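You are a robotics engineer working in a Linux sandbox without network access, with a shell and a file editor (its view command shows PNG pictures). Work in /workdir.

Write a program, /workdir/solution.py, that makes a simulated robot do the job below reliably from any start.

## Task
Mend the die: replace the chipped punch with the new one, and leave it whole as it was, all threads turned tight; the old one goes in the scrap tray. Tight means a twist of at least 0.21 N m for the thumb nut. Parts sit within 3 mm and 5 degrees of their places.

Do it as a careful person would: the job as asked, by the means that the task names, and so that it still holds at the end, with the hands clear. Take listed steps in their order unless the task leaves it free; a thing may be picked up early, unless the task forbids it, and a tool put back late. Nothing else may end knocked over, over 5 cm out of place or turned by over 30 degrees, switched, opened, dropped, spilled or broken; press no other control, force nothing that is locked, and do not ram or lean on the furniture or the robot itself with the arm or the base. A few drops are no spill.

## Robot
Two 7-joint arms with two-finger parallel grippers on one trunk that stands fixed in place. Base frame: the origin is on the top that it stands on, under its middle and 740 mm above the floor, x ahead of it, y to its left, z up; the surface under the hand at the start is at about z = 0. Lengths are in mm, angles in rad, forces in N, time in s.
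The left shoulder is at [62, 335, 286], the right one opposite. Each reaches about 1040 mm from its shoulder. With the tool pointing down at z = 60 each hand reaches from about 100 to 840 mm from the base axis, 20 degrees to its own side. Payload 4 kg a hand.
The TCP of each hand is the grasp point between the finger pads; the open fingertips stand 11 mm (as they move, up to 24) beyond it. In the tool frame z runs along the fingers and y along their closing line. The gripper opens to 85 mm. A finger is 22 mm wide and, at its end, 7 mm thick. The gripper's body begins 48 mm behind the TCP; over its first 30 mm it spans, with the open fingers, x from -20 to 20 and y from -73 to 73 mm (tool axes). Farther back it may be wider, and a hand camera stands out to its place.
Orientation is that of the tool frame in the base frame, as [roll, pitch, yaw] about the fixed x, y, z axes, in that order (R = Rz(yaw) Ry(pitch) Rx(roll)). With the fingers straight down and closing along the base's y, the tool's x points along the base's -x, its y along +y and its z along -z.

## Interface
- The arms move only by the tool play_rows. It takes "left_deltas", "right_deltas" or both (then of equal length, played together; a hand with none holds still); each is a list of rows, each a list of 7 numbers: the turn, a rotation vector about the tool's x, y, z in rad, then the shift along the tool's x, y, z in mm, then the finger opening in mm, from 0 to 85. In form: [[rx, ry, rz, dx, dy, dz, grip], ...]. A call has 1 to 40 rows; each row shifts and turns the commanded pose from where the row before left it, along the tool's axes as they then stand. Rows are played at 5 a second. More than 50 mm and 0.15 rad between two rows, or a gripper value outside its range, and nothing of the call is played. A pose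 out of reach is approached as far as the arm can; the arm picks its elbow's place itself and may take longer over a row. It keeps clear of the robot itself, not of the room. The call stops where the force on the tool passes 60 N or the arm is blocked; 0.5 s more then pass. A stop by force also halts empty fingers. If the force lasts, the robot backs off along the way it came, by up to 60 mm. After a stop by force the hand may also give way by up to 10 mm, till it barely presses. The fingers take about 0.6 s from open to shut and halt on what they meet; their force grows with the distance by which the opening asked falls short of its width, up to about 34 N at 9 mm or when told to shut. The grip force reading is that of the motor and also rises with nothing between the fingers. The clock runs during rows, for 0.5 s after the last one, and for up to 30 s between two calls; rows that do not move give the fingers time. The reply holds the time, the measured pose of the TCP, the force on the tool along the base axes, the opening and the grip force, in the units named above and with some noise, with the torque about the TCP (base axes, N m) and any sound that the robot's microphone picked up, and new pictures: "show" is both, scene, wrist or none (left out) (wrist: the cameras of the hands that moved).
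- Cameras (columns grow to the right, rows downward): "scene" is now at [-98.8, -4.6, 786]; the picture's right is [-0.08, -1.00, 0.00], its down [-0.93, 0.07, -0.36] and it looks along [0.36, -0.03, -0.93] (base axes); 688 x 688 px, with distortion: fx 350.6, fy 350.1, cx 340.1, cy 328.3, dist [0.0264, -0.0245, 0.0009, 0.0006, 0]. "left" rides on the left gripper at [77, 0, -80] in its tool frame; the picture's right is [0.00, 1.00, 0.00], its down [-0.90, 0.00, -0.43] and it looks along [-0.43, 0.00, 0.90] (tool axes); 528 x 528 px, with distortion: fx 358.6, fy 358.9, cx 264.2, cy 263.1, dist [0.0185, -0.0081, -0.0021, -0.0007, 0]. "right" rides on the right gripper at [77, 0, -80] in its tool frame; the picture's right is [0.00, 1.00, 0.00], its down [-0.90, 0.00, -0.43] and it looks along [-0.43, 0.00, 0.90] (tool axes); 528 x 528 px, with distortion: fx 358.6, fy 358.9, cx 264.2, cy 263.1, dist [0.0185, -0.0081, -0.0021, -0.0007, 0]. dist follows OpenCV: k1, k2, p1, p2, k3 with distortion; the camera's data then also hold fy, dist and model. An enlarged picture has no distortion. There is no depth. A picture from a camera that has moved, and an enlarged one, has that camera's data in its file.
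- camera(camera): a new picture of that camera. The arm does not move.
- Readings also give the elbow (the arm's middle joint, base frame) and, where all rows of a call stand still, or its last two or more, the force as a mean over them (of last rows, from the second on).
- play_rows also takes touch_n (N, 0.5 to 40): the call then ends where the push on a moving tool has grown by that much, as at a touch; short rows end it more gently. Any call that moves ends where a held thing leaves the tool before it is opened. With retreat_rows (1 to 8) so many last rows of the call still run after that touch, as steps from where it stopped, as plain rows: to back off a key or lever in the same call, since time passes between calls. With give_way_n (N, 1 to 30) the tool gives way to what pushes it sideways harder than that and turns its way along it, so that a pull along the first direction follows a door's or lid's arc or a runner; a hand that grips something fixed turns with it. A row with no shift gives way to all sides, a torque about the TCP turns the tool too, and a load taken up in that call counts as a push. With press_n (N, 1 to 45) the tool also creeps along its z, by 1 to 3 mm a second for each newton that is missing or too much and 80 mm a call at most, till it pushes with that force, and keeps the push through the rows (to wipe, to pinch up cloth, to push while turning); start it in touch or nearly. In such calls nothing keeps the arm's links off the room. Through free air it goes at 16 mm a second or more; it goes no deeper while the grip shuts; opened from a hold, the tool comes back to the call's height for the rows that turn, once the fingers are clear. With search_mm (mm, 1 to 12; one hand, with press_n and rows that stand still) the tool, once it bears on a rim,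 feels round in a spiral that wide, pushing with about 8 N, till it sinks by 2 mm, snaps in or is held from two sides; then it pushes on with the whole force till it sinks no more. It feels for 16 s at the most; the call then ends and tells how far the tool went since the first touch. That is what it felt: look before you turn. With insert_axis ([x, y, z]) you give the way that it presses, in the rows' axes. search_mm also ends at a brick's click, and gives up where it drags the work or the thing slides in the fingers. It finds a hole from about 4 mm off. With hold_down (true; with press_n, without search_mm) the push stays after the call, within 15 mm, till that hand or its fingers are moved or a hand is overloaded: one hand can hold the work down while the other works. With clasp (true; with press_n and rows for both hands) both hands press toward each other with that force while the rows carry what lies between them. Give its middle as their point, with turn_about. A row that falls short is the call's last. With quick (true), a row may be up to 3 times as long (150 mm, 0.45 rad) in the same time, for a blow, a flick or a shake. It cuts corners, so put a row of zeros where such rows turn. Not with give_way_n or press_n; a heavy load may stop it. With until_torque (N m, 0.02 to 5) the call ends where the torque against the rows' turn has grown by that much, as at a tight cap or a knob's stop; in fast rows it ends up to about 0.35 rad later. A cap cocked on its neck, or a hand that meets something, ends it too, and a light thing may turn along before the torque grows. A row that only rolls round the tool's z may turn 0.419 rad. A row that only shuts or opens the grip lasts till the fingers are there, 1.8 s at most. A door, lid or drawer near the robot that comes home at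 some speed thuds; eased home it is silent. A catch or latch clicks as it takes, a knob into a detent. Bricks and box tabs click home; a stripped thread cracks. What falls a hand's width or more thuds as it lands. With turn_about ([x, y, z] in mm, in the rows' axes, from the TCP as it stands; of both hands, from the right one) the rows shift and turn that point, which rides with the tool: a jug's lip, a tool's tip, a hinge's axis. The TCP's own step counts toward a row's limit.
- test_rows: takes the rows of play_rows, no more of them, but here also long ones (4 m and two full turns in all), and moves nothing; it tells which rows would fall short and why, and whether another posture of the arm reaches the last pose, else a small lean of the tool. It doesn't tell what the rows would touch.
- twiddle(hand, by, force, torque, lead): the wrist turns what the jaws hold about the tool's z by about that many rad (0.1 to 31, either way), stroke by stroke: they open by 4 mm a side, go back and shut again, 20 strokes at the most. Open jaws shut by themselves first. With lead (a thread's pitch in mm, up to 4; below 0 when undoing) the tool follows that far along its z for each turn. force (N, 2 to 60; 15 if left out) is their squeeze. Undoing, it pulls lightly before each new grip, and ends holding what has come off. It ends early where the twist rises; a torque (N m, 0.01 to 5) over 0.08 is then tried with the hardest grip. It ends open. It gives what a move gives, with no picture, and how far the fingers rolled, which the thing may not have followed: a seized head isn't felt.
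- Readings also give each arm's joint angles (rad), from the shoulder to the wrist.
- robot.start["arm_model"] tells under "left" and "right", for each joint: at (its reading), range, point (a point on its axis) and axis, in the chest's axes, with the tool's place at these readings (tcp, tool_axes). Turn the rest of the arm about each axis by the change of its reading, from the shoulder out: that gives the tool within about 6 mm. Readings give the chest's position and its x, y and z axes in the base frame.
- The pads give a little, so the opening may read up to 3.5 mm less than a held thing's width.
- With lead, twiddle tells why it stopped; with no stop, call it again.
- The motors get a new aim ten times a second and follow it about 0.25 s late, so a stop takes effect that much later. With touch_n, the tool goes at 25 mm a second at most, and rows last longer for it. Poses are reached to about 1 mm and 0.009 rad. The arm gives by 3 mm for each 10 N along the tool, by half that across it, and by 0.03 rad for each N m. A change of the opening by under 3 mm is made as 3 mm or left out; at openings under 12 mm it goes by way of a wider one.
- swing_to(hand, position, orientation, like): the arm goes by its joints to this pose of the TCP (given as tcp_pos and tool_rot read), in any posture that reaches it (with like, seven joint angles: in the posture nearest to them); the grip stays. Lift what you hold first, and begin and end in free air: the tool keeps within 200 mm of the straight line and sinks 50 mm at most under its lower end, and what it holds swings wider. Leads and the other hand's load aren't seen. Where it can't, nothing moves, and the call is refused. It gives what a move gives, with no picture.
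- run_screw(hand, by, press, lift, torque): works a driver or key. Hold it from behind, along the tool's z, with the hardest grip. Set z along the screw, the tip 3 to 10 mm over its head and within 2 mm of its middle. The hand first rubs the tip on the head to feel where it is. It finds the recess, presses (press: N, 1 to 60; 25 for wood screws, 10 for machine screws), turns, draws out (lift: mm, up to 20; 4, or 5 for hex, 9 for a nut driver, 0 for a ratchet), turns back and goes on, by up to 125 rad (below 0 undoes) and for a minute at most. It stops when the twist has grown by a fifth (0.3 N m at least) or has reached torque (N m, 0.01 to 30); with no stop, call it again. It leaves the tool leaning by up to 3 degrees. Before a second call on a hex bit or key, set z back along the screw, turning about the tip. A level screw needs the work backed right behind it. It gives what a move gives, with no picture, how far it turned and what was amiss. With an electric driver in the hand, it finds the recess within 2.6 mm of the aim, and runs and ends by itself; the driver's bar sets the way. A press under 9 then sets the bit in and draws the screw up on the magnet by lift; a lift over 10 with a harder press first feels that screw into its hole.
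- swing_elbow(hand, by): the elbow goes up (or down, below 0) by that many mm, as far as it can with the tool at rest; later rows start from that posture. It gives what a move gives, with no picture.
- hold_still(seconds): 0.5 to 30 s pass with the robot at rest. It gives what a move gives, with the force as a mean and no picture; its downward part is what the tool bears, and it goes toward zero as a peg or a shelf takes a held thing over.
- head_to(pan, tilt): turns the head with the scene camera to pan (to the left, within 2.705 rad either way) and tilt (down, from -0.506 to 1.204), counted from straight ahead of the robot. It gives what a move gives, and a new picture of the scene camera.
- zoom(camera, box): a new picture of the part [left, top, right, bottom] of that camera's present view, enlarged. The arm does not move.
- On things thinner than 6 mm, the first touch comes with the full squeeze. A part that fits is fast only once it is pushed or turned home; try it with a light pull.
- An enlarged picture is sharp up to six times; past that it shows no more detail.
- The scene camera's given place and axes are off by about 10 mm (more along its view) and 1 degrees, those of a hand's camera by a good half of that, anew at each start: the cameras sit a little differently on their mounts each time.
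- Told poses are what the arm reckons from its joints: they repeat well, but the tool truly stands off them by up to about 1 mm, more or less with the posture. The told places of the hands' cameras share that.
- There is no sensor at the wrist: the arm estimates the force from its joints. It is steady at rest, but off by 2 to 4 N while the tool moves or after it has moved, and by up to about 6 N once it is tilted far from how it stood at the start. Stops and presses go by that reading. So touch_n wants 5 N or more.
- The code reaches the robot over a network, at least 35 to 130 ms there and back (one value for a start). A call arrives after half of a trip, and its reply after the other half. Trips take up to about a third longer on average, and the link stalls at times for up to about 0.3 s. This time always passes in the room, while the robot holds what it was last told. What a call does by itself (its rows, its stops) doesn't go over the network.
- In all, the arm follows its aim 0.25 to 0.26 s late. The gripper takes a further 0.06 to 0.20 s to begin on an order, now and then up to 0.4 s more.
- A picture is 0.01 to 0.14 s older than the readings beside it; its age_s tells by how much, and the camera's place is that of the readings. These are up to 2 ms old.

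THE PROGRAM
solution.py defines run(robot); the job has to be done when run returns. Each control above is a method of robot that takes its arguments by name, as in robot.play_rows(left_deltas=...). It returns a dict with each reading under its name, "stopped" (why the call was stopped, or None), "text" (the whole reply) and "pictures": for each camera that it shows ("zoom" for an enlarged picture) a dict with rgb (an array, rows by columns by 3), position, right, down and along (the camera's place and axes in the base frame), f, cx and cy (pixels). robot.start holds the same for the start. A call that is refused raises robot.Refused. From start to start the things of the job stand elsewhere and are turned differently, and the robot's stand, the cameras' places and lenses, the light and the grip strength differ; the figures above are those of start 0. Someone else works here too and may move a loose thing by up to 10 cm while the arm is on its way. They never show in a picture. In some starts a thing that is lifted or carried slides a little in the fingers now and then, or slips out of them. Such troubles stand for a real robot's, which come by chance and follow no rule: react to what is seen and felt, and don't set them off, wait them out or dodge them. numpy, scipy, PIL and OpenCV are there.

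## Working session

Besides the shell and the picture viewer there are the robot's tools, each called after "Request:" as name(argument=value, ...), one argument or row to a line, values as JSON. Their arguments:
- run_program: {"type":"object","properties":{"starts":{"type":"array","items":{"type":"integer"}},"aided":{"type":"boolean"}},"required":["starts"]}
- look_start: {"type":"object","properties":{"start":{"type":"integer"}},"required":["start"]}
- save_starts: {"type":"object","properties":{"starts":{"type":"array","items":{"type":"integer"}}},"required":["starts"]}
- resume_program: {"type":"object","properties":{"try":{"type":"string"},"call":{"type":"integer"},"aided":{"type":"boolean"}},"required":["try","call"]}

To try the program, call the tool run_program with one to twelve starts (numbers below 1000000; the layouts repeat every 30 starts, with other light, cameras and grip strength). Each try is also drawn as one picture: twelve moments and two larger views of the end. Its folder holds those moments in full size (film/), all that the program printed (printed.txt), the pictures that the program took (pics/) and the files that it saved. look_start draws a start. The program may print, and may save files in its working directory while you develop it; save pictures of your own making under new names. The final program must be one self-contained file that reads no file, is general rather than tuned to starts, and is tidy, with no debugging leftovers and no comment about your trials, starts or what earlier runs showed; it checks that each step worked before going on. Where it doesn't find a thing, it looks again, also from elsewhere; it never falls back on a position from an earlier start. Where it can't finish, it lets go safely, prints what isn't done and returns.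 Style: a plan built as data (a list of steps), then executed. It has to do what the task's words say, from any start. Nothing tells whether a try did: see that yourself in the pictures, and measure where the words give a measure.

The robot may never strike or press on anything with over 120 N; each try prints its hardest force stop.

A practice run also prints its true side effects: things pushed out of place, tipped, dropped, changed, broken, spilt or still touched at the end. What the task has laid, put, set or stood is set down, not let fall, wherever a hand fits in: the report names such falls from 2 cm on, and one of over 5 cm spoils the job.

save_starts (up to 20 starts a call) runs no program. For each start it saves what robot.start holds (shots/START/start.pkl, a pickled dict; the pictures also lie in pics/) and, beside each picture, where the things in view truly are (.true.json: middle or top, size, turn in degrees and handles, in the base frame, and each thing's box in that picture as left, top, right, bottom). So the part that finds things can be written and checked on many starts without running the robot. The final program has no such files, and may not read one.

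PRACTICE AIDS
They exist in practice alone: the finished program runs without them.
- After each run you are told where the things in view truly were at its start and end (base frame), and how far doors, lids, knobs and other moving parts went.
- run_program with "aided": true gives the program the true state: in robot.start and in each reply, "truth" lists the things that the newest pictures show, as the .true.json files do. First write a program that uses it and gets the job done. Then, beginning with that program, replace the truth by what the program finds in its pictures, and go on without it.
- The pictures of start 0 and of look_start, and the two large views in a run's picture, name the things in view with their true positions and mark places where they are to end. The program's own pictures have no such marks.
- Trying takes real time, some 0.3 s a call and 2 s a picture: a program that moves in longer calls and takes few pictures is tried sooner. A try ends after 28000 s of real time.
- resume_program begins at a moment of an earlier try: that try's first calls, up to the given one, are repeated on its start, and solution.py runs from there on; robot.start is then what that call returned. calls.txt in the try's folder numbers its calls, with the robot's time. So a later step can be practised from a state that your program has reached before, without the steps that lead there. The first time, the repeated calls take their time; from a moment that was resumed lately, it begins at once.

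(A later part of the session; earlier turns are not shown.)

```bash
cd /workdir && cat src/e_shop.py
```

```text
# ------------------------------------------------------------------------------------- looking

SAFE = 145          # at this height a fingertip or a part's foot clears all but the leaflet


def hovers(ends, level):
    """The poses over these from which a hand comes down: safely high or, for want of room, a little behind."""
    return raised(ends, SAFE - level), raised(ends, min(SAFE - level, 60)) @ pose(-30 * UP)


class Shop:
    """The robot at its bench: how it gets about, looks, and finds things."""

    def __init__(self, robot):
        self.link = Link(robot)
        self.arms = [Arm(self.link, name) for name in ('right', 'left')]    # the one at work comes first
        self.head = None
        self.bench = Bench([arm.chain.points[0] * (1, 1, 0) for arm in self.arms])

    # Getting about

    def other(self, arm):
        return self.arms[self.arms[0] is arm]

    def obstacles(self, arm, *ignored):
        """What is in the arm's way even when the other one rests."""
        loads = [each.load for each in self.arms]
        return self.bench.besides(*ignored, *loads) + self.bench.walls + [self.other(arm).upper_arm]

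    def around(self, arm, *ignored):
        """What is in the arm's way just now."""
        return self.obstacles(arm, *ignored) + self.other(arm).shape()

    def travel(self, arm, goals):
        arm.travel(goals, self.around(arm), goals)

    def get_over(self, arm, ends, level):
        """Bring the hand over one of these poses, at which a part's foot is at this level; tell which."""
        above, behind = hovers(ends, level)
        try:
            return arm.travel(above, self.around(arm), ends)
        except NoWay:
            return arm.travel(behind, self.around(arm), ends)

    def rest(self, arm):
        """Take the arm up, and as far out to its own side as there is room."""
        if not arm.resting:
            outward, radii = grid(np.radians(np.arange(-70, 91, 10)), [260, 330]).T
            bearings = outward * np.sign(arm.chain.shoulder[1])
            places = arm.chain.shoulder + radii[:, None] * (turn(np.outer(bearings, UP)) @ EAST) + 90 * UP
            goals = pose(places, pointing(bearings - np.pi / 2))
            self.travel(arm, ranked(goals, arm.rate(goals, arm.carried(), self.around(arm)) - 30 * outward))
            arm.resting = True

    def rest_both(self):
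        for arm in self.arms:
            self.rest(arm)

    def engage(self, arm):
        """Make this arm the one at work."""
        self.arms.sort(key=lambda each: each is not arm)
        self.rest(self.arms[1])
        if not arm.camera.calibrated:
            self.calibrate(arm)

    # Looking

    def view(self, camera, point=None, radius=None):
        """What the camera sees: everything, or a ball round a point."""
        box = [0, 0, camera.size, camera.size] if point is None else camera.box(point, radius)
        picture = self.link.call('zoom', camera=camera.name, box=box)['pictures']['zoom']
        return View(picture, camera, np.vstack([arm.balls() for arm in self.arms]))

    def lookouts(self, arm, point, offset=(-10, 0, 165), wanted=None, ignored=()):
        """Poses of the tool that have the point in sight and at this offset, with their costs."""
        headings, leans = grid(HEADINGS, np.radians([0, 20, -20, 40, -40])).T
        goals = pose(point, pointing(headings, leans)) @ pose(np.negative(offset))
        costs = arm.rate(goals, arm.carried(), self.obstacles(arm)) + 80 * np.abs(leans)
        if wanted is not None:
            costs += 60 * np.abs(wrapped(headings - wanted))
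        return goals, np.where(arm.blind(goals, point, self.obstacles(arm, *ignored)), np.inf, costs)

    def look_at(self, point, ignored=()):
        """Bring the camera of one hand over the point, and tell which arm it is."""
        options = [(arm, *self.lookouts(arm, point, ignored=ignored)) for arm in self.arms]
        options.sort(key=lambda option: option[2].min() + 100 * (option[0] is not self.arms[0]))
        for arm, goals, costs in options:
            if np.isfinite(costs).any():
                self.engage(arm)
                try:
                    self.travel(arm, ranked(goals, costs))
                    return arm
                except NoWay:
                    continue
        raise NoWay('neither hand can look there')

    def calibrate(self, arm):
        """Find how the hand's camera truly sits, from four views of the die."""
        bench, die, views, places = self.bench, self.bench.die, [], []
        outward = bearing(die.centre - arm.chain.shoulder) - np.pi / 2
        arm.open(85)
        for swing, offset in ((-2.3, (-10, 40, 170)), (-.8, (-10, -50, 110)), (.8, (-10, 50, 170)), (2.3, (-10, -40, 110))):
            self.travel(arm, ranked(*self.lookouts(arm, die.centre + 80 * UP, offset, outward + swing, bench.things)))
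            views.append(self.view(arm.camera))
            if bench.match(die, views[-1], 30) < MATCH / 2 and not bench.spot(die, views[-1]):
                die.lose()
                raise Mishap('the die is not where it was')
            places.append(die.pose[:2, 3])
        rows = np.vstack([np.hstack([np.eye(2), -view.pose[:2, :3]]) for view in views])
        shifts = np.linalg.lstsq(rows, np.ravel(np.subtract(places, places[-1])), rcond=.1)[0]
        die.pose = pose((*shifts[:2], 0)) @ die.pose
        for view in views:
            view.pose, view.doubt = view.pose @ pose(shifts[2:]), 1
        group = bench.group(die)
        settle(views, group, bench.besides(*group), pose(die.centre), [5, 5, 0, 0, 0, .05],
               [5, 5, 5, .012, .012, .012], reaches=(4, 3, 3, 2, 2, 1.2, .8, .8))
        if min(agreement(view, group, bench.besides(*group)) for view in views) < MATCH:
            raise Mishap(f'the views from the {arm.name} hand do not agree')
        arm.camera.adopt(views[0], doubt=1)
        for view in views:
            bench.refresh(view)
        die.doubt = 1

    def overlook(self, view):
        """Take from a view of the head's camera the bench and the large things on it."""
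        bench = self.bench
        bench.trace(view)
        for thing in (bench.die, bench.leaflet, bench.tray, bench.rack):
            if not thing.known or thing.doubt >= view.doubt:
                bench.spot(thing, view)
        bench.note_free(view)

    def look_round(self):
        """Get a first idea of the bench, and take the arms out of the picture."""
        self.head = Camera('scene', self.link.call('head_to', pan=0, tilt=1.2)['pictures']['scene'], doubt=25)
        self.overlook(self.view(self.head))
        self.rest_both()
        self.overlook(self.view(self.head))

    def take_stock(self):
        """Measure the die from nearby, and set the head's picture of the bench right by it."""
        die = self.bench.die
        self.find(die)
        self.engage(min(self.arms, key=lambda arm: abs(norm((die.centre - arm.chain.shoulder)[:2]) - 440)))
        self.rest_both()
        view, measured = self.view(self.head, die.centre, die.extent + 30), die.pose
        if self.bench.confirm(die, view):
            view.pose = pose((measured - die.pose)[:3, 3]) @ view.pose
            self.head.adopt(view, doubt=10)
            die.pose, die.doubt = measured, 1
        self.overlook(self.view(self.head))

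    def locate(self, arm, thing):
        """Measure a thing with the hand's camera.  One that has been moved calls for a new plan."""
        before, doubt = thing.pose, thing.doubt
        view = self.view(arm.camera, thing.centre, thing.extent + 12 + doubt)
        if not self.bench.confirm(thing, view):
            if not self.bench.spot(thing, self.view(arm.camera)):
                thing.lose()
                raise Mishap(f'the {thing.name} is not where it was')
        if norm((thing.pose - before)[:3, 3]) > 12 + doubt or norm((thing.pose - before)[:3, 2]) > .5:
            raise Mishap(f'the {thing.name} has moved')
        return view

    def inspect(self, thing):
        """Go and measure a thing, and what stands near it."""
        arm = self.look_at(thing.centre + 15 * UP, self.bench.group(thing))
        self.locate(arm, thing)
        self.bench.refresh(self.view(arm.camera))

    def searches(self, thing):
        """Sets of views in which to look for a thing: from the head, then from the hands all over the bench."""
        top, last = self.bench.top, thing.centre if thing.doubt else self.bench.die.centre
        if thing.doubt:
            yield from self.sweep([last])
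        self.rest_both()
        yield [self.view(self.head, point, 260) for point in tiling(top, 300)]
        points = tiling(top, 200)
        yield from self.sweep(ranked(points, norm(points - last, axis=-1)))

    def sweep(self, points):
        for point in points:
            try:
                arm = self.look_at(point * (1, 1, 0) + 40 * UP, self.bench.things)
            except NoWay:
                continue
            view = self.view(arm.camera)
            self.bench.refresh(view)
            yield [view]

    def find(self, thing):
        """Make sure that it is known where the thing is."""
        if thing.known:
            return
        for views in self.searches(thing):
            found = [(*each, view.doubt) for view in views for each in self.bench.candidates(thing, view)]
            for _, where, doubt in sorted(found, key=lambda each: -each[0])[:3]:
                self.bench.enter(thing, where, doubt)
                try:
                    self.inspect(thing)
                except Mishap:
                    pass
                if thing.known:
                    return
        raise Mishap(f'the {thing.name} is nowhere to be seen')


def tiling(top, spacing):
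    """Points that are spread evenly over the bench, about this far apart."""
    sides = top.body.length, top.body.width
    counts = [int(np.ceil(side / spacing)) for side in sides]
    return placed(top.pose, grid(*(side * ((np.arange(count) + .5) / count - .5) for side, count in zip(sides, counts)), [0]))
```

```bash
cd /workdir && cat src/f_job.py
```

```text
# ------------------------------------------------------------------------------------ handling

LEANS = np.radians([0, 15, -15, 30, -30, 45, -45, 60, -60])
PROBES = [(0, 0), (0, 0), (1, 0), (-1, 0), (0, 1), (0, -1), (2, 0), (-2, 0), (1.2, 1.2), (-1.2, -1.2), (1.2, -1.2), (-1.2, 1.2)]
TIGHT = .25         # N m: the least twist that a nut has to be felt to hold
LEAD = PITCH / (2 * np.pi)


class Job(Shop):
    """What the hands do."""

    def __init__(self, robot):
        super().__init__(robot)
        self.tries = Counter()      # how often each hand and lean has been tried in the present step

    # Choosing a hold

    def rate_holds(self, arm, part, tools, places):
        """The cost of each pose of the tool with the part in its place: there, over it, and for seeing it."""
        hand, obstacles = hand_on(part), self.obstacles(arm, part)
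        screens = [thing for thing in obstacles if thing is not self.bench.die]
        tops = placed(places, (part.body.top + 3) * UP[None])[:, 0]
        costs = np.where(arm.blind(raised(tools, 40), tops, screens), np.inf, arm.rate(tools, hand, obstacles))
        able = np.isfinite(costs)
        if able.any():
            above, behind = (np.where(arm.blind(over, tops[able], screens), np.inf, arm.rate(over, hand, obstacles))
                             for over in hovers(tools[able], places[0, 2, 3]))
            costs[able] += np.minimum(above, behind + 40)
        return costs

    def placings(self, arm, part, hold, targets):
        """The targets at which the arm can let go of the part held thus, best first; the least cost; the drop."""
        for drop, first in itertools.product((1, 6, 11), range(0, len(targets), 240)):
            some = targets[first:first + 240]
            costs = self.rate_holds(arm, part, raised(some @ inv(hold), drop), some) + np.arange(len(some)) / 8
            if np.isfinite(costs).any():
                return ranked(some, costs), costs.min() + first / 8 + 20 * drop, drop
        return targets[:0], np.inf, 0

    def holds(self, part, targets):
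        """The ways (arm, lean, grasps) to take the part so that it can be brought to a target, best first."""
        options, best = [], np.inf
        for lean, arm in itertools.product(LEANS, self.arms):
            cost = 300 * abs(lean) + 40 * (arm is not self.arms[0]) + 50 * self.tries[arm.name, lean]
            if cost < best:
                grasps = part.grasps(lean)
                costs = self.rate_holds(arm, part, grasps, np.broadcast_to(part.pose, grasps.shape))
                for alike in [costs < np.inf] if part.round else np.diag(costs < np.inf):
                    if alike.any():
                        costs[alike] += self.placings(arm, part, inv(grasps[alike][0]) @ part.pose, targets)[1]
                if np.isfinite(costs).any():
                    options.append((cost + costs.min(), arm, lean, ranked(grasps, costs)))
                    best = min(best, options[-1][0])
        return [option[1:] for option in sorted(options, key=lambda option: option[0])]

    def stopover(self, part, targets):
        """A place on the bench to which one hold brings the part and from which another takes it on."""
        start, spots = part.pose, self.bench.spots(part, spacing=10)
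        postures = sorted(part.postures, key=lambda posture: abs(posture[2, 2] - start[2, 2]))
        for spot, posture in itertools.product(spots[::5][:120], postures):
            part.pose = spot @ posture
            onward = self.holds(part, targets)
            part.pose = start
            if onward and self.holds(part, part.turnings(spot @ posture)):
                return part.turnings(spot @ posture)
        raise NoWay(f'no hold brings the {part.name} there')

    # Taking up

    def hover(self, arm, part, grasps):
        """Bring the open hand over the part, and measure it from there."""
        self.engage(arm)
        arm.open(part.opening)
        self.get_over(arm, grasps, part.pose[2, 3])
        if part.carrier is self.bench.die:
            self.locate(arm, part.carrier)
        self.locate(arm, part)

    def straddle(self, arm, part, lean=0.):
        """From over the part, lower the open fingers to either side of it."""
        lift = (part.body.top - part.body.bottom if part.upright else part.breadth) + 14
        arm.approach(raised(part.grasp_like(arm.pose, lean), lift))
        self.locate(arm, part)
        grasp = part.grasp_like(arm.pose, lean)
        arm.align(raised(grasp, lift))
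        if arm.feel(grasp[2, 3] - arm.pose[2, 3], 8, pace=3):
            if arm.pose[2, 3] > grasp[2, 3] + 3:
                raise Mishap(f'the fingers met something at the {part.name}')
            arm.move(raised(arm.pose, 2))

    def draw(self, arm, part, force):
        """Lift the gripped part clear, and tell whether it came; one that holds fast is left where it is."""
        start, carrier = arm.pose, part.carrier
        part.hand_over(arm)
        arm.load = part
        if arm.feel(6, force, pace=1) or arm.feel(part.entry if carrier else 10, force + 6, pace=3):
            if arm.grips(part):
                arm.move(start)
                part.hand_over(carrier)
                arm.load = None
                return False
        self.check_grip(arm)
        return True

    def take(self, part, targets):
        """Take the part up with a hold that suits one of the targets."""
        for arm, lean, grasps in self.holds(part, targets):
            self.tries[arm.name, lean] += 1
            try:
                self.hover(arm, part, grasps)
            except NoWay:
                continue
            self.straddle(arm, part, lean)
            arm.shut(part)
            if not self.draw(arm, part, 20):
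                raise Mishap(f'the {part.name} is stuck')
            return
        raise NoWay(f'neither hand gets at the {part.name}')

    # Putting down

    @staticmethod
    def check_grip(arm):
        if not arm.grips(arm.load):
            raise Mishap(f'the {arm.load.name} has slipped out of the fingers')

    def check_hold(self, arm):
        """Measure how the part lies in the fingers, where it may have slid."""
        self.check_grip(arm)
        part, before = arm.load, arm.load.local
        view = self.view(arm.camera, part.centre, part.extent + 10)
        spans, leeway = [12, 0, 12, 0, .35, 0], [2, 1.5, 1.5, .01, .05, .01]
        if fit(view, [part], self.bench.besides(part), spans, leeway, arm.pose[:3, :3]) < .7 * MATCH:
            part.local = before
            raise Mishap(f'it is not clear how the {part.name} lies in the fingers')

    def look_below(self, arm, carrier, target):
        """Check the place where the held part is to go; a plate is held aside for that."""
        part, over = arm.load, arm.pose
        if part.body.width:
            point = (carrier.pose @ target if carrier else target)[:3, 3]
            offsets = [(0, side, over[2, 3] - point[2]) for side in (-70, 70)]
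            goals, costs = zip(*(self.lookouts(arm, point, offset, heading(over), self.bench.things) for offset in offsets))
            self.travel(arm, ranked(np.concatenate(goals), np.concatenate(costs)))
        if carrier:
            self.locate(arm, carrier)
        else:
            self.bench.refresh(self.view(arm.camera))
            if self.bench.room(part, target[None])[0] < 6:
                raise Mishap(f'there is no room for the {part.name} after all')
        if part.body.width:
            self.travel(arm, over[None])

    def lower(self, arm, carrier, target, drop):
        """Lower the held part until it rests at the target, which is given in the carrier's frame."""
        part, fitting = arm.load, carrier is self.bench.die
        entry = part.entry if fitting else 12 + drop

        def goal():
            return (carrier.pose @ target if carrier else target) @ inv(part.local)

        self.check_hold(arm)
        arm.approach(raised(goal(), entry))
        for probe in PROBES if fitting else PROBES[:2]:
            self.check_hold(arm)
            arm.align(raised(goal() @ pose((*probe, 0)), entry))
            touched = arm.feel(goal()[2, 3] - 8 - arm.pose[2, 3], 6)
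            self.check_grip(arm)
            if touched and arm.pose[2, 3] < goal()[2, 3] + drop + 2:
                return
            arm.move(raised(arm.pose, goal()[2, 3] + entry - arm.pose[2, 3]), pace=6)
        raise Mishap(f'the {part.name} does not go down')

    def put(self, arm, carrier, targets):
        """Put the held part down at one of the targets, and see that it is there."""
        part = arm.load
        self.check_hold(arm)
        targets, _, drop = self.placings(arm, part, part.local, targets)
        if not len(targets):
            raise NoWay(f'the {part.name} cannot be put there as it is held')
        target = targets[self.get_over(arm, raised(targets @ inv(part.local), drop), targets[0, 2, 3])]
        target = inv(carrier.pose) @ target if carrier else target
        self.look_below(arm, carrier, target)
        self.lower(arm, carrier, target, drop)
        arm.open(part.opening)
        arm.load, part.carrier, part.local, part.doubt = None, carrier, target, 1
        arm.move(raised(arm.pose, 45), pace=10)
        self.locate(arm, part)

    def bring(self, part, carrier):
        """See to it that the part is on the die, in the tray or, with no carrier, on the bench."""
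        bench = self.bench
        for thing in (bench.die, carrier or bench.die, part):
            self.find(thing)
        if part.carrier is carrier:
            return
        if part.carrier not in self.arms:
            if part.doubt > 2:
                self.inspect(part)
            if not self.holds(part, self.targets(part, carrier)):
                spots = self.stopover(part, self.targets(part, carrier))
                self.take(part, spots)
                self.put(part.carrier, None, spots)
            self.take(part, self.targets(part, carrier))
        self.put(part.carrier, carrier, self.targets(part, carrier))

    def targets(self, part, carrier):
        """The poses in which the part may be put on this carrier."""
        if carrier is None:
            return self.bench.spots(part)
        if carrier is self.bench.die:
            return part.turnings(carrier.pose @ part.seat)
        return np.concatenate([part.turnings(carrier.pose @ pose((x, 0, TRAY_FLOOR))) for x in (0, -20, 20)])

    # Turning nuts

    def reach_nut(self, nut):
        """Set the fingers of the hand that has most room to turn on either side of the nut."""
        options = []
        for arm in self.arms:
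            grasps = nut.grasps(0.)
            costs = arm.rate(grasps, hand_rising(nut), self.obstacles(arm, nut))
            free = np.isfinite(costs)
            room = sum(np.cumprod([np.roll(free, way * step) for step in range(12)], axis=0).sum(0) for way in (1, -1))
            merit = room.max() - 3 * (arm is not self.arms[0]) - 6 * self.tries[arm.name, 0]
            options.append((merit, arm, ranked(grasps, costs - 20 * room)))
        for _, arm, grasps in sorted(options, key=lambda option: -option[0]):
            self.tries[arm.name, 0] += 1
            try:
                self.hover(arm, nut, grasps)
            except NoWay:
                continue
            self.straddle(arm, nut)
            return arm
        raise NoWay(f'neither hand gets at the {nut.name}')

    def strokes(self, nut, way):
        """Set the open hand at the nut for stroke after stroke.  Yields the arm, the nut's height and the stroke."""
        arm = self.reach_nut(nut)
        back, forth = (arm.free_roll(each, hand_rising(nut), self.around(arm, nut)) for each in (-way, way))
        back, stroke = min(back, 6), min(back + forth, 6)
        if stroke < 2.4 * TRIAL:
            raise Mishap(f'there is no room to turn the {nut.name}')
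        start = heading(arm.pose) + way * back
        for _ in range(int(2 * THREAD / LEAD / stroke)):
            if arm.roll(-way * back):
                raise Mishap(f'the {arm.name} hand met something')
            self.locate(arm, nut)
            arm.align(nut.grasp_like(arm.pose))
            yield arm, nut.local[2, 3] - NUT_HOME, stroke
            back = wrapped(way * (start - heading(arm.pose)) - 3) + 3

    def unscrew(self, nut):
        """Turn the nut up its stud until a light pull takes it off."""
        for arm, height, stroke in self.strokes(nut, -1):
            rise = min(stroke * LEAD, max(THREAD - height, 0))
            arm.shut(nut)
            arm.roll(-stroke, rise)
            nut.pose = raised(nut.pose, rise)
            if height + rise > THREAD - 1 and self.draw(arm, nut, 8):
                return
            arm.open(nut.opening)
        raise Mishap(f'the {nut.name} does not come off')

    def screw_down(self, nut):
        """Turn the nut down its stud until it sits on the plate and holds a twist."""
        for arm, height, stroke in self.strokes(nut, 1):
            sink = min(stroke * LEAD, max(height, 0))
            nearly_home = height - sink < 1.5
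            arm.shut(nut)
            arm.roll(stroke - 2 * TRIAL * nearly_home, -sink, pace=.1 if nearly_home else .2, until_torque=.35)
            nut.pose = raised(nut.pose, -sink)
            held = arm.resistance() if nearly_home else 0
            arm.open(nut.opening)
            if nearly_home and held - arm.resistance() > TIGHT:
                self.locate(arm, nut)
                if nut.local[2, 3] - NUT_HOME < 2:
                    arm.move(raised(arm.pose, 45), pace=10)
                    return
        raise Mishap(f'the {nut.name} does not come tight')

    # Steps

    def take_off(self, part):
        self.find(self.bench.die)
        self.find(part)
        if part in self.bench.nuts and part.carrier is self.bench.die:
            self.unscrew(part)
        self.bring(part, None)

    def scrap(self, part):
        self.bring(part, self.bench.tray)

    def put_on(self, part):
        self.bring(part, self.bench.die)
        if part in self.bench.nuts:
            self.screw_down(part)

    def recover(self, put_down):
        """After a mishap, free the hands and raise them; what is still held may be put on the bench."""
        for arm in self.arms:
            if arm.load and not arm.grips(arm.load):
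                arm.load.lose()
                arm.load = None
            if not arm.load and arm.grip != arm.opening:
                arm.open(arm.opening)
            if arm.pose[2, 3] < SAFE + 25:
                arm.feel(SAFE + 30 - arm.pose[2, 3], 20, pace=5)
            if arm.load and put_down:
                self.put(arm, None, self.bench.spots(arm.load))

    def perform(self, action, things):
        """Do one step, trying again after each mishap.  Tells whether it is done."""
        self.tries.clear()
        for attempt in range(10):
            try:
                if attempt:
                    self.recover(put_down=attempt % 3 == 0)
                action(self, *things)
                return True
            except Mishap as mishap:
                print(f'  {mishap}')
        return False

    def give_up(self):
        """Put down what is held and take the hands away, as far as that can be done."""
        for put_down in (True, True, False):
            try:
                self.recover(put_down)
                self.rest_both()
                return
            except Mishap as mishap:
                print(f'  {mishap}')


# ---------------------------------------------------------------------------------------- plan

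PLAN = [
    ('look round', Job.look_round),
    ('take stock of the bench', Job.take_stock),
    ('find the scrap tray', Job.find, 'scrap tray'),
    ('find the new punch', Job.find, 'new punch'),
    ('unscrew the first nut', Job.take_off, 'first nut'),
    ('unscrew the second nut', Job.take_off, 'second nut'),
    ('lift off the shank plate', Job.take_off, 'shank plate'),
    ('lift off the backing plate', Job.take_off, 'backing plate'),
    ('put the chipped punch in the scrap tray', Job.scrap, 'chipped punch'),
    ('put in the new punch', Job.put_on, 'new punch'),
    ('put back the backing plate', Job.put_on, 'backing plate'),
    ('put back the shank plate', Job.put_on, 'shank plate'),
    ('screw the first nut on tight', Job.put_on, 'first nut'),
    ('screw the second nut on tight', Job.put_on, 'second nut'),
    ('take the hands away', Job.rest_both),
]


def run(robot):
    job = Job(robot)
    for number, (text, action, *names) in enumerate(PLAN):
        print(text)
        if not job.perform(action, [job.bench[name] for name in names]):
            job.give_up()
            print('Not done: ' + '; '.join(step[0] for step in PLAN[number:]) + '.')
            return
    print('The die is mended.')
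```

```bash
cd /workdir && cat dev/mock.py dev/dbg.py dev/ed.py dev/rec_tail.py
```

```text
exec(open('/workdir/dev/vlib.py').read())
import copy
LAY=pickle.load(open('/workdir/dev/layouts.pkl','rb'))
PAINT={'die':[((60,70,105),(35,45,80)),((40,50,60),(30,40,50)),((150,150,150),(70,90,80))]+[((110,110,110),(60,65,60))]*2+[((120,120,120),(90,100,90))]*2+[((175,175,175),(90,95,90))]*2,
 'backing plate':[((15,90,170),(10,60,110))],'shank plate':[((25,25,35),(15,45,40)),((150,150,150),(70,80,70))],
 'first nut':[((170,130,10),(70,80,10))],'second nut':[((170,130,10),(70,80,10))],
 'new punch':[((190,140,10),(70,80,10))]*3,'chipped punch':[((190,15,15),(130,8,8))]+[((30,30,30),(25,25,25))]*2,
 'scrap tray':[None,((160,8,18),(120,8,14))]+[((190,12,22),(130,8,14))]*4,'rack':[((230,225,210),(140,140,130)),((170,170,170),(100,100,100))],
 'leaflet':[((190,185,175),(120,120,110)),None]}
class Refused(Exception): pass
class Mock:
    Refused=Refused
    def __init__(s,seed,trouble=0,verbose=False):
        s.rng=r=np.random.default_rng(seed); st=start_of(seed); T=truth_of(seed); L=LAY[seed%30]; s.t=0; s.log=[]; s.calls=Counter(); s.trouble=trouble; s.verbose=verbose
        s.chain={h:Chain(st['arm_model'][h],st['chest position']) for h in('left','right')}
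        s.q={h:np.array(st[h+'_joint angles']) for h in s.chain}; s.cmd={h:s.chain[h].forward(s.q[h])[0] for h in s.chain}; s.told=dict(s.cmd)
        s.gap={h:85. for h in s.chain}; s.held={h:None for h in s.chain}; s.tq={h:0 for h in s.chain}; s.terr={h:r.normal(0,.4,3) for h in s.chain}
        s.pic={c:{k:v for k,v in p.items() if k not in('dist','fy')} for c,p in st['pictures'].items()}
        s.mount={h:inv(pose(st[h+'_tcp_pos'],Rotation.from_euler('xyz',st[h+'_tool_rot']).as_matrix()))@camera_pose(s.pic[h]) for h in s.chain}
        s.cerr={c:pose(r.normal(0,1,3)*np.array([5,5,9])*k,turn(r.normal(0,.01,3)*k)) for c,k in(('scene',1),('left',.55),('right',.55))}
        a=1.2; s.scene=pose((-98,0,786),np.column_stack([[0,-1,0],[-np.sin(a),0,-np.cos(a)],[np.cos(a),0,-np.sin(a)]]))
        s.b=b=Bench([c.points[0]*(1,1,0) for c in s.chain.values()])
        def at(n): t=T[n]; return flat(*t.get('centre',t.get('top'))[:2],np.radians(t['yaw']))
        b.die.pose=at('die base'); b.tray.pose=at('scrap tray'); off=pose((b.die.pose-L['die'])[:3,3])
        b.new_punch.pose=at('punch') if 'punch' in T else flat(200,-400)
        if T.get('punch',{}).get('tilt',0)>10: b.new_punch.pose=flat(-14,156,np.radians(160))@pose((-22,0,0))@PUNCH_LYING
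        b.rack.pose=off@L['rack']; b.leaflet.pose=off@L['leaflet']; b.top=Thing('mat',(Solid(*L['top'][:2],-400,400),),off@L['top'][2])
        b.walls=[Thing('wall',(Solid(600,3000,-500,2000,x=310),),off@w) for w in L['walls']]
        for t in b.things: t.found=True
        for t in b.fixtures: t.doubt=0
        s.h={n:0. for n in b.nuts}; s.wound={n:.3 for n in b.nuts}; s.moved=False; s.slipat=r.integers(150,900) if trouble&2 else -1; s.carry=0
        s.start=dict(st); s.start.update(s.reply())
    def note(s,m):
        if not s.log or s.log[-1][1][:30]!=m[:30]:
            s.log.append((round(s.t),m))
            if s.verbose: print('   MOCK %.0f %s'%(s.t,m))
    def true(s,h,T=None): return pose(s.terr[h])@(s.told[h] if T is None else T)
    def reply(s,stopped=None,text=''):
        r=dict(t=s.t,stopped=stopped,text=text,pictures={})
        for h in s.chain:
            T=s.told[h]; r[h+'_tcp_pos']=T[:3,3].round(1); r[h+'_tool_rot']=Rotation.from_matrix(T[:3,:3]).as_euler('xyz').round(3)
            r[h+'_finger_gap']=s.gap[h]; r[h+'_joint angles']=s.q[h].round(3); r[h+'_ft_torque']=[0,0,s.tq[h]+s.rng.normal(0,.01)]; r[h+'_contact_force']=[0,0,0]; r[h+'_grip_force']=0
        if 'pictures' in getattr(s,'_keep',{}): pass
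        return r if s.t else {k:v for k,v in r.items() if k!='pictures'}
    def ik(s,h,q,T,n=3):
        c=s.chain[h]
        for _ in range(n): q=np.clip(c.toward(q,T)[0],*c.limits.T)
        return q,c.toward(q,T)[1]
    def hits(s,h,q,T):
        b=s.b; hand=hand_balls(s.gap[h]); p=s.held[h]
        links=s.chain[h].balls(q,np.zeros((0,4)))[3:]; B=np.vstack([links,balls_at(s.true(h,T),hand)])
        out=[('bench',(B[:,2]-B[:,3]).min())]+[(t.name,(t.distance(B[:,:3])-B[:,3]).min()) for t in b.things+b.fixtures+b.walls if t is not p]
        o='left' if h=='right' else 'right'; O=s.chain[o].balls(s.q[o],hand_balls(s.gap[o]))
        out.append(('other arm',(norm(B[:,None,:3]-O[:,:3],axis=-1)-B[:,3:]-O[:,3]).min()))
        return min(out,key=lambda e:e[1])
    def floor(s,p,P):
        b=s.b; D=inv(b.die.pose)@P
        if abs(D[0,3])<80 and abs(D[1,3])<48 and P[2,2]>.9:
            pts=np.array([[-52,0,0],[52,0,0.]]) if p.body.width else np.zeros((1,3))
            e=min(norm((placed(D,pts)-placed(p.seat@spun(k),pts))[:,:2],axis=-1).max() for k in(0,np.pi))
            if p.body.width: return p.seat[2,3] if e<1 or(e<3 and D[2,3]<92) else 93 if e<3 else 115
            if p in b.nuts: return p.seat[2,3] if e<.9 or(e<3 and D[2,3]<114) else 115
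            return 40 if e<2.5 or(e<4 and D[2,3]<68) else 70
        Y=inv(b.tray.pose)@P
        low=0 if P[2,2]>.9 else 2.5 if p.body.flanks else 14.7
        return low+(4 if abs(Y[0,3])<60 and abs(Y[1,3])<45 else 0)
    def threaded(s,p): return p in s.h and p.carrier is s.b.die
    def test_rows(s,**k):
        s.calls['test']+=1; s.t+=.1; (key,rows),=k.items(); h=key[:-7]; T=s.cmd[h]; q=s.q[h]; assert 0<len(rows)<=40
        for i,r in enumerate(rows):
            n=int(max(norm(r[:3])/.2,norm(r[3:6])/50))+1
            for j in range(1,n+1):
                q,e=s.ik(h,q,T@pose(np.array(r[3:6])*j/n,turn(np.array(r[:3])*j/n)),2)
                if e>.005: return s.reply(text='would fall short: row %d'%i)
            T=T@pose(r[3:6],turn(r[:3]))
        return s.reply(text='every row is in reach')
    def release(s,h,slip=False):
        p=s.held[h]; s.held[h]=None; s.tq[h]=0; b=s.b
        if s.threaded(p): return
        P=p.pose.copy(); z=s.floor(p,P); fall=P[2,3]-z
        if fall>12 and not slip: s.note('FALL %s %.0f'%(p.name,fall))
        yaw=heading(P)-np.pi/2
        if P[2,2]>.997 and not(slip and p.body.flanks) or not p.body.flanks or z>20: P=flat(*P[:2,3],yaw,z)
        else:
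            s.note('lies %s'%p.name); P=flat(*P[:2,3],bearing(P[:3,2]) if not slip else s.rng.uniform(0,6),4*(z>3))@PUNCH_LYING
        p.carrier=None; p.local=P
        if z>20:
            p.hand_over(b.die)
            if abs(z-p.seat[2,3])<.1: p.local=pose(p.seat[:3,3]+np.r_[s.rng.normal(0,.3,2),0]*(p not in s.h),spun(np.pi*(abs(wrapped(heading(p.local)-np.pi/2))>1.5 and p.body.width>0))[:3,:3])
            else: s.note('MISPLACED %s'%p.name)
            if p in s.h: s.h[p]=THREAD; s.wound[p]=0
        elif z>3 and z<7: p.hand_over(b.tray)
    def fingers(s,h,g):
        p=s.held[h]
        if p and g>p.breadth: s.release(h)
        elif p: return
        if g<s.gap[h]:
            for p in s.b.things[4:]:
                c=placed(inv(s.true(h)),p.centre[None])[0]
                if abs(c[0])<14 and abs(c[1])<(s.gap[h]-p.breadth)/2+.5 and 2<c[2]<fingertip(p.breadth)+2 and g<p.breadth:
                    s.held[h]=p; s.gap[h]=p.breadth
                    if abs(c[1])>1.5 or abs(c[0])>2 and p.carrier is s.b.die and s.told[h][2,2]<-.99: s.note('OFFGRIP %s %s'%(p.name,c))
                    if not s.threaded(p):
                        me=s; 
                        class C: known=True; pose=property(lambda _:me.true(h))
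                        p.hand_over(C()); p.local=pose((0,-c[1],0))@p.local
                    return
        s.gap[h]=g
    def play_rows(s,touch_n=None,until_torque=None,**k):
        s.calls['play']+=1; (key,rows),=k.items(); h=key[:-7]; b=s.b; stopped=None; s.t+=.6
        if not 0<len(rows)<=40: raise Refused('rows')
        for r in rows:
            if norm(r[3:6])>50 or norm(r[:3])>(.419 if norm(r[:2])==0 and norm(r[3:6])==0 else .15 if norm(r[:2])>0 else .21): raise AssertionError('long row %s'%r)
        for r in rows:
            r=np.array(r,float); s.t+=max(.2,norm(r[3:6])/25*bool(touch_n))
            if abs(r[6]-s.gap[h])>1 and not(s.held[h] and r[6]<s.gap[h]): s.t+=.6; s.fingers(h,r[6])
            if not r[:6].any(): continue
            n=int(norm(r[3:6])/.7)+1 if touch_n else 1; T0=s.cmd[h]
            for j in range(1,n+1):
                T=T0@pose(r[3:6]*j/n,turn(r[:3]*j/n)); p=s.held[h]
                q,e=s.ik(h,s.q[h],T,2 if n>1 else 3)
                if e>.005: s.note('SHORT %s %.3f'%(h,e)); stopped='blocked'; break
                if p and s.threaded(p):
                    if s.h[p]>=THREAD-1e-6 and abs(r[2])<1e-2 and T[2,3]>s.told[h][2,3]+.2:
                        me=s
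                        class C: known=True; pose=property(lambda _:me.true(h))
                        p.hand_over(C())
                    elif touch_n and T[2,3]>s.told[h][2,3]: stopped='touch'; break
                    else:
                        a=r[2]/n
                        if s.h[p]<=0 and(a>0 or s.wound[p]>0): s.wound[p]=np.clip(s.wound[p]+3*a,0,.3+.1*(s.b.die.pose[0,3]%2)); s.tq[h]=s.wound[p]*(a>0)
                        else: s.h[p]=np.clip(s.h[p]-a*LEAD,0,THREAD)
                        p.local=pose((*p.seat[:2,3],98+s.h[p]))
                        if until_torque and s.tq[h]>.1: stopped='torque'
                elif p:
                    P=s.true(h,T)@p.local; z=s.floor(p,P)
                    if P[2,3]<z-.3 and P[2,3]<p.pose[2,3]-1e-3:
                        if not touch_n: s.note('RAM %s %.0f %.0f'%(p.name,P[2,3],z))
                        elif z>p.seat[2,3]+1 and z>20: s.note('blocked %s'%p.name)
                        stopped='touch'; break
                    stopped=s.carrying(h,p,P,not touch_n)
                if j==n or touch_n:
                    name,d=s.hits(h,q,T)
                    if d<-.3 and touch_n and d<s.hits(h,s.q[h],s.told[h])[1]: s.note('touch %s'%name); stopped='touch'; break
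                    if d<-1: s.note('HIT %s %s %.0f'%(h,name,d))
                s.q[h],s.told[h],s.cmd[h]=q,T,T
                if stopped: break
            if stopped: s.cmd[h]=s.told[h]; break
            s.mover(h)
        return s.reply(stopped)
    def swing_to(s,hand,position,orientation,like):
        s.calls['swing']+=1; h=hand; b=s.b; G=pose(position,Rotation.from_euler('xyz',orientation).as_matrix())
        q1,e=s.ik(h,np.array(like)+s.rng.normal(0,.03)*np.array([1,0,1,0,0,0,0]),G,6)
        if e>.003: raise Refused('no posture')
        q0=s.q[h]; n=int(np.abs(q1-q0).max()/.04)+1; s.t+=.5+np.abs(q1-q0).max()/.33
        for j in range(1,n+1):
            q=q0+(q1-q0)*j/n; T=s.chain[h].forward(q)[0]; p=s.held[h]; stopped=None
            if p: stopped=s.carrying(h,p,s.true(h,T)@p.local,j%3==0)
            name,d=s.hits(h,q,T)
            if d<-1: s.note('HIT %s %s %.0f'%(h,name,d))
            s.q[h],s.told[h],s.cmd[h]=q,T,T
            if stopped: return s.reply(stopped)
            s.mover(h)
        return s.reply()
    def carrying(s,h,p,P,free):
        b=s.b; z=s.floor(p,P); B=balls_at(P,p.balls())
        if z<20 or P[2,3]>118:
            for t in b.things+b.fixtures+b.walls:
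                if t is not p and (t.distance(B[:,:3])-B[:,3]).min()<-3: s.note('LOADHIT %s %s'%(p.name,t.name))
        if p.pose[2,3]>125 and free:
            s.carry+=1
            if s.carry*8>=s.slipat>0 and z<20: s.slipat=-1; s.note('slip out %s'%p.name); s.release(h,True); s.gap[h]=0; return 'the held thing left'
            elif s.trouble&2 and s.rng.random()<.03: s.note('slide %s'%p.name); c=pose(placed(inv(s.true(h)),p.centre[None])[0]); p.local=nudge(c,np.array([s.rng.normal(0,1.5),0,abs(s.rng.normal(0,1.5)),0,s.rng.normal(0,.04),0]))@p.local
    def mover(s,h):
        b=s.b
        if s.trouble&1 and not s.moved:
            t=[b.new_punch,b.tray,b.die][int(s.b.top.pose[0,3])%3]
            if norm((s.told[h][:3,3]-t.centre)[:2])<150 and 180<s.told[h][2,3]<300:
                s.moved=True; P=t.pose
                for _ in range(200):
                    t.pose=flat(*s.rng.uniform(-70,70,2))@P@spun(s.rng.normal(0,.2))
                    pts=placed(t.pose,grid(*(np.linspace(-.5,.5,5)*k for k in(t.body.length,t.breadth)),[10]))
                    if b.top.distance(pts).max()<-5 and min(o.distance(pts).min() for o in b.besides(*b.group(t),b.old_punch))>25: break
                else: t.pose=P
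                s.note('moved %s %s'%(t.name,(t.pose-P)[:2,3]))
    def head_to(s,pan,tilt):
        s.t+=2; r=s.reply(); r['pictures']={'scene':s.picture('scene',None)}; return r
    def zoom(s,camera,box):
        s.calls['zoom']+=1; s.t+=.15; r=s.reply(); r['pictures']={'zoom':s.picture(camera,box)}; return r
    def picture(s,c,box):
        p=s.pic[c]; N=len(p['rgb']); told=s.scene if c=='scene' else s.told[c]@s.mount[c]
        C=(told if c=='scene' else s.true(c)@s.mount[c])@s.cerr[c]
        out=dict(position=told[:3,3],right=told[:3,0],down=told[:3,1],along=told[:3,2],f=p['f'],cx=p['cx'],cy=p['cy'],rgb=p['rgb'])
        if box is None: return out
        assert 0<=box[0]<box[2]<=N and 0<=box[1]<box[3]<=N,box
        k=N/(box[2]-box[0]); f=p['f']*k; cx=(p['cx']+.5-box[0])*k-.5; cy=(p['cy']+.5-box[1])*k-.5
        u,v=np.meshgrid((np.arange(N,dtype=np.float32)-cx)/f,(np.arange(N,dtype=np.float32)-cy)/f)
        D=(np.dstack([u,v,np.ones_like(u)])@C[:3,:3].T).astype(np.float32); E=C[:3,3]; b=s.b
        Z=np.where(D[...,2]<-1e-3,-E[2]/np.minimum(D[...,2],-1e-3),1e5).astype(np.float32)
        F=inv(b.top.pose); d=D@F[:2,:3].T.astype(np.float32); e=placed(F,E[None])[0]
        d=np.maximum(np.abs(e[0]+Z*d[...,0])-b.top.body.length/2,np.abs(e[1]+Z*d[...,1])-b.top.body.width/2)
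        im=np.array([(25,130,95),(200,200,195),(10,50,12)],np.uint8)[(d>0)*1+(d>20)]
        for w in b.walls:
            n=w.pose[:3,0]; t=((w.pose[:3,3]-E)@n+10)/np.maximum(D@n.astype(np.float32),1e-6); m=t<Z; Z[m]=t[m]; im[m]=(170,168,160)
        Ci=inv(C)
        def window(P):
            L=placed(Ci,P)
            if L[:,2].max()<5: return None
            if L[:,2].min()<5: return slice(0,N),slice(0,N)
            px=L[:,:2]/L[:,2:]*f+[cx,cy]; lo=np.clip(px.min(0)-1,0,N).astype(int); hi=np.clip(px.max(0)+2,0,N).astype(int)
            return None if (hi<=lo).any() else(slice(lo[1],hi[1]),slice(lo[0],hi[0]))
        for t in b.things+b.fixtures:
            P=t.pose; Pi=inv(P)
            for i,so in enumerate(t.solids):
                col=PAINT[t.name][i] if t.name in PAINT else((60,60,75),(50,50,65)) if t.name!='column' else((170,170,170),(150,150,150))
                if col is None: continue
                half=np.array([so.length,so.width or so.length,so.top-so.bottom])/2; mid=np.array([so.x,so.y,(so.top+so.bottom)/2])
                W=window(placed(P,mid+grid(*[[-1,1]]*3)*half))
                if W is None: continue
                o=(placed(Pi,E[None])[0]-mid).astype(np.float32); dd=D[W]@Pi[:3,:3].T.astype(np.float32)+1e-9; dx,dy,dz=dd[...,0],dd[...,1],dd[...,2]
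                za,zb=(-half[2]-o[2])/dz,(half[2]-o[2])/dz; z0,z1=np.minimum(za,zb),np.maximum(za,zb)
                if so.width:
                    xa,xb,ya,yb=(-half[0]-o[0])/dx,(half[0]-o[0])/dx,(-half[1]-o[1])/dy,(half[1]-o[1])/dy
                    t0=np.maximum(np.minimum(xa,xb),np.minimum(ya,yb)); t1=np.minimum(np.maximum(xa,xb),np.maximum(ya,yb))
                else:
                    A=dx*dx+dy*dy; B=(o[0]*dx+o[1]*dy)/A; Q=B*B-(o[0]**2+o[1]**2-half[0]**2)/A; R=np.sqrt(np.maximum(Q,0)); t0,t1=-B-R,np.where(Q>0,-B+R,-1e9)
                tt=np.maximum(t0,z0); m=(tt<np.minimum(t1,z1))&(tt>1)&(tt<Z[W]); x,y=o[0]+tt*dx,o[1]+tt*dy
                top=m&(z0>=t0)&(dz<0)&((np.abs(x)<half[0]-so.bevel)&(np.abs(y)<half[1]-so.bevel) if so.width else np.hypot(x,y)<half[0]-so.bevel)
                Z[W][m]=tt[m]; im[W][m]=col[1]; im[W][top]=col[0]
                for hx,hd in so.holes: im[W][top&(np.hypot(x-hx,y)<hd/2)]=(60,60,55) if t.name=='shank plate' else(25,25,20)
        for h in s.chain:
            for x in np.vstack([s.chain[h].balls(s.q[h],np.zeros((0,4)))*[1,1,1,.85],balls_at(s.true(h),hand_balls(s.gap[h]))*[1,1,1,.95]]):
                L=placed(Ci,x[None,:3])[0]
                if L[2]>x[3]+5:
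                    W=window(x[:3]+grid(*[[-1,1]]*3)*x[3]*.8) if L[2]>1.5*x[3]+6 else None
                    if W is None: continue
                    dd=D[W]; A=(dd*dd).sum(-1); B=dd@(x[:3]-E).astype(np.float32)/A; Q=B*B-(L@L-x[3]**2)/A; tt=B-np.sqrt(np.maximum(Q,0)); m=(Q>0)&(tt<Z[W]); Z[W][m]=tt[m]; im[W][m]=(12,12,12) if x[3]<35 else(180,180,180)
        out.update(f=f,cx=cx,cy=cy,rgb=im); s.last=im; return out
    def verdict(s):
        b=s.b; bad=[p.name for p in b.plates+[b.new_punch] if p.carrier is not b.die or norm((p.local-p.seat)[:3,3])>2 or(p.body.width and p.local[0,0]<0)]
        bad+=[n.name for n in b.nuts if n.carrier is not b.die or s.h[n]>0 or s.wound[n]<.21]+['old']*(b.old_punch.carrier is not b.tray)
        return bad
if __name__=='__main__':
    import io,contextlib,traceback
    verbose='-v' in sys.argv; tr=int(next((a[2:] for a in sys.argv if a.startswith('-t')),0))
    for seed in [int(a) for a in sys.argv[1:] if a[0]!='-']:
        m=Mock(seed,tr,verbose); t0=time.time(); buf=io.StringIO()
        try:
            with contextlib.redirect_stdout(sys.stdout if verbose else buf): run(m)
        except Exception: print(traceback.format_exc()[-1500:])
        mis=[l.strip() for l in buf.getvalue().splitlines() if l.startswith('  ')]
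        print(seed,'BAD' if m.verdict() else 'ok',m.verdict()[:2],'t %.0f real %.0f'%(m.t,time.time()-t0),dict(m.calls),m.log[:8],mis[:5],flush=True)
        if verbose: sheet([m.last],1)
"""exec'd or run: dbg.py SEED[:N] ... -> stops at the Nth mishap, draws"""
_n=__name__; __name__='x'; exec(open('/workdir/dev/mock.py').read()); __name__=_n
import traceback
class Stop(BaseException): pass
def plan_map(job,m,extra=(),size=500):
    b=job.bench; k=size/1300; im=np.full((size,size,3),255,np.uint8)
    P=lambda p:tuple(np.int32([(650-p[1])*k,(850-p[0])*k]).tolist())
    for c in FLOOR_PLAN[b.free][::3]: cv2.circle(im,P(c),1,(200,240,200),-1)
    for t,col in[(t,(0,0,0)) for t in b.besides()+b.walls+[b.top]]:
        for s in t.solids:
            pts=np.array([[-1,-1,0],[1,-1,0],[1,1,0],[-1,1,0]])*[s.length/2,s.width/2,0] if s.width else circle(9)*s.length/2
            cv2.polylines(im,[np.array([P(p) for p in placed(t.pose,pts+[s.x,s.y,min(s.top,50) if t is b.top else s.top])])],True,col)
    for a in job.arms:
        for x in a.balls(): cv2.circle(im,P(x),int(x[3]*k),(255,0,0) if a.name=='left' else(0,0,255))
    for T in extra: cv2.line(im,P(T[:3,3]),P(T[:3,3]+77*T[:3,0]),(255,0,255),2); cv2.circle(im,P(T[:3,3]),3,(255,0,255),-1)
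    return im
def until(seed,n=1,trouble=0):
    m=Mock(seed,trouble); box={'views':[],'n':0}; G=globals()
    I=Job.__init__; V_=Shop.view
    def init(s,r): I(s,r); box['job']=s
    def view(s,*a): v=V_(s,*a); box['views']=box['views'][-3:]+[(v,{t:t.pose.copy() for t in s.bench.besides()})]; return v
    def pr(*a):
        if a[0].startswith('  '):
            box['n']+=1
            if box['n']>=n: box['exc']=sys.exc_info(); raise Stop
        else: box['step']=a[0]
    T_=Arm.travel
    def travel(s,g,o,e):
        try: return T_(s,g,o,e)
        except NoWay: box['noway']=(s,g,o,m.t); raise
    Arm.travel=travel; Job.__init__=init; Shop.view=view; G['print']=pr
    try: run(m)
    except Stop: pass
    finally: Arm.travel=T_; Job.__init__=I; Shop.view=V_; del G['print']
    fr={}; tb=box['exc'][2] if 'exc' in box else None
    while tb: fr[tb.tb_frame.f_code.co_name]=tb.tb_frame.f_locals; tb=tb.tb_next
    print(seed,'t%.0f'%m.t,box['step'],'|',box.get('exc',[0,0])[1],'|','>'.join(fr),m.log)
    return m,box['job'],fr,box
def why(arm,goals,obs,ends=None,n=2):
    c=arm.chain; start=arm.pose; car=arm.carried(); least=arm.leeway(car,obs); names=['bench']+[t.name for t in obs]
    print(' ',arm.name,'q',arm.angles,'at',start[:3,3],'ngoals',len(goals),'load',arm.load and arm.load.name)
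    for goal in goals[:n]:
        print('  goal',goal[:3,3],'lean %.2f'%np.arccos(-goal[2,2].clip(-1,1)),'q',c.solve(goal)[0]); out_=[]
        for level in sorted({max(l,min(start[2,3],goal[2,3])) for l in LEVELS}):
            out,over=(raised(e,max(level-e[2,3],0)) for e in(start,goal)); up,down=line(start,out,20),np.concatenate([[over],line(over,goal,20)])
            rise,fall=c.trail(arm.angles,up),c.trail(c.solve(over)[0],down)
            if len(rise)<len(up) or len(fall)<len(down): out_.append('%d short'%level); continue
            hops=c.hops(rise[-1],fall[0],0); r=[]
            for nm,P in(('rise',rise),('swing',np.vstack(np.linspace(hops[:-1],hops[1:],16,axis=1))),('fall',fall)):
                g=clearances(c.balls(P,car),obs)-least
                if np.isinf(c.strain(P)).any(): r.append(nm+':strain')
                if g.min()<=0: r.append('%s:%s%.0f'%(nm,names[g.min(0).argmin()],g.min()))
            out_.append('%d %s'%(level,','.join(r) or 'OK'))
        print('    ',' | '.join(out_))
if __name__=='__main__':
    ims=[]; tr=int(next((a[2:] for a in sys.argv if a.startswith('-t')),0))
    for a in sys.argv[1:]:
        if a[0]=='-': continue
        m,job,fr,box=until(*(list(map(int,a.split(':')))+[1])[:2],tr)
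        T=box.get('noway')
        ims.append(plan_map(job,m,T[1][:6] if T else []))
        if T and m.t-T[3]<1: why(*T[:3])
        t=fr.get('locate',{}).get('thing') or fr.get('check_hold',{}).get('part') or job.bench.die
        for v,poses in box['views'][-2:]*('-p' in sys.argv):
            t.pose=poses.get(t,t.pose); g=job.bench.group(t)
            ims.append(cv2.putText(cv2.resize(draw(v,g,job.bench.besides(*g)),(500,500)),'%s %.2f'%(a,agreement(v,g,job.bench.besides(*g))),(5,20),0,.6,(255,255,0),2))
    sheet(ims,3,os.environ.get('OUT','/workdir/m.png'))
def sub(f,a,b,n=1):
    s=open(f).read(); assert s.count(a)==n,(f,a,s.count(a)); open(f,'w').write(s.replace(a,b))
def cut(f,a,b,new):
    s=open(f).read(); assert s.count(a)==1,(a,s.count(a)); i=s.index(a); j=s.index(b,i); open(f,'w').write(s[:i]+new+s[j:])
Z,V,B,A,S,J=['/workdir/src/'+x+'.py' for x in('a_base','b_vision','c_bench','d_arm','e_shop','f_job')]


# ---- DEV RECORDER
import pickle as _pk, time as _time, traceback as _tb, sys as _sys
class _Rec:
    def __init__(s, robot):
        s.r, s.Refused, s.start = robot, robot.Refused, robot.start
        s.f = open('rec.pkl', 'wb'); s.log = open('log.txt', 'w'); s.n = 0; s.t = 0; s.t0 = _time.time()
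        s.dump('start', {}, robot.start)
    def dump(s, name, k, r):
        if isinstance(r, dict):
            r = dict(r); r['pictures'] = {c: {**p, 'rgb': (p['rgb'].shape, int(p['rgb'].sum()))} for c, p in r.get('pictures', {}).items()}
        _pk.dump((name, k, r), s.f); s.f.flush()
    def __getattr__(s, name):
        def call(**k):
            s.n += 1; fr = _sys._getframe(2); st = []
            while fr and fr.f_code.co_name != 'perform': st.append(fr.f_code.co_name); fr = fr.f_back
            try: r = getattr(s.r, name)(**k)
            except s.Refused as e:
                s.dump(name, k, str(e)); s.log.write('%d %s REFUSED %s\n' % (s.n, name, e)); raise
            s.dump(name, k, r); s.t = r.get('t', s.t)
            h = k.get('hand') or next((x[:-7] for x in k if x.endswith('_deltas')), None); x = ''
            if h and h + '_tcp_pos' in r:
                x = '%s %s rot %s F %s tz %s gap %s gf %s' % (h[0], *(np.round(r[h + '_' + w], 2).tolist() for w in ('tcp_pos', 'tool_rot', 'contact_force')), r[h + '_ft_torque'][2], r[h + '_finger_gap'], r[h + '_grip_force'])
            if name == 'test_rows': x = r['text'][:150]
            if name == 'zoom': x = '%s %s' % (k['camera'], k['box'])
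            snd = ' '.join(l for l in r['text'].splitlines() if 'sound' in l or 'heard' in l)
            s.log.write('%d t%.1f R%.0f %s [%s] %s %s %s\n' % (s.n, s.t, _time.time() - s.t0, name, '<'.join(st[:4]), x, r['stopped'] or '', snd)); s.log.flush()
            return r
        return call
_run, _print = run, print
def run(robot):
    global print
    rec = _Rec(robot)
    def print(*a): _print('[%d t%.0f]' % (rec.n, rec.t), *a, flush=True); rec.log.write('## ' + ' '.join(map(str, a)) + '\n')
    _run(rec)
```

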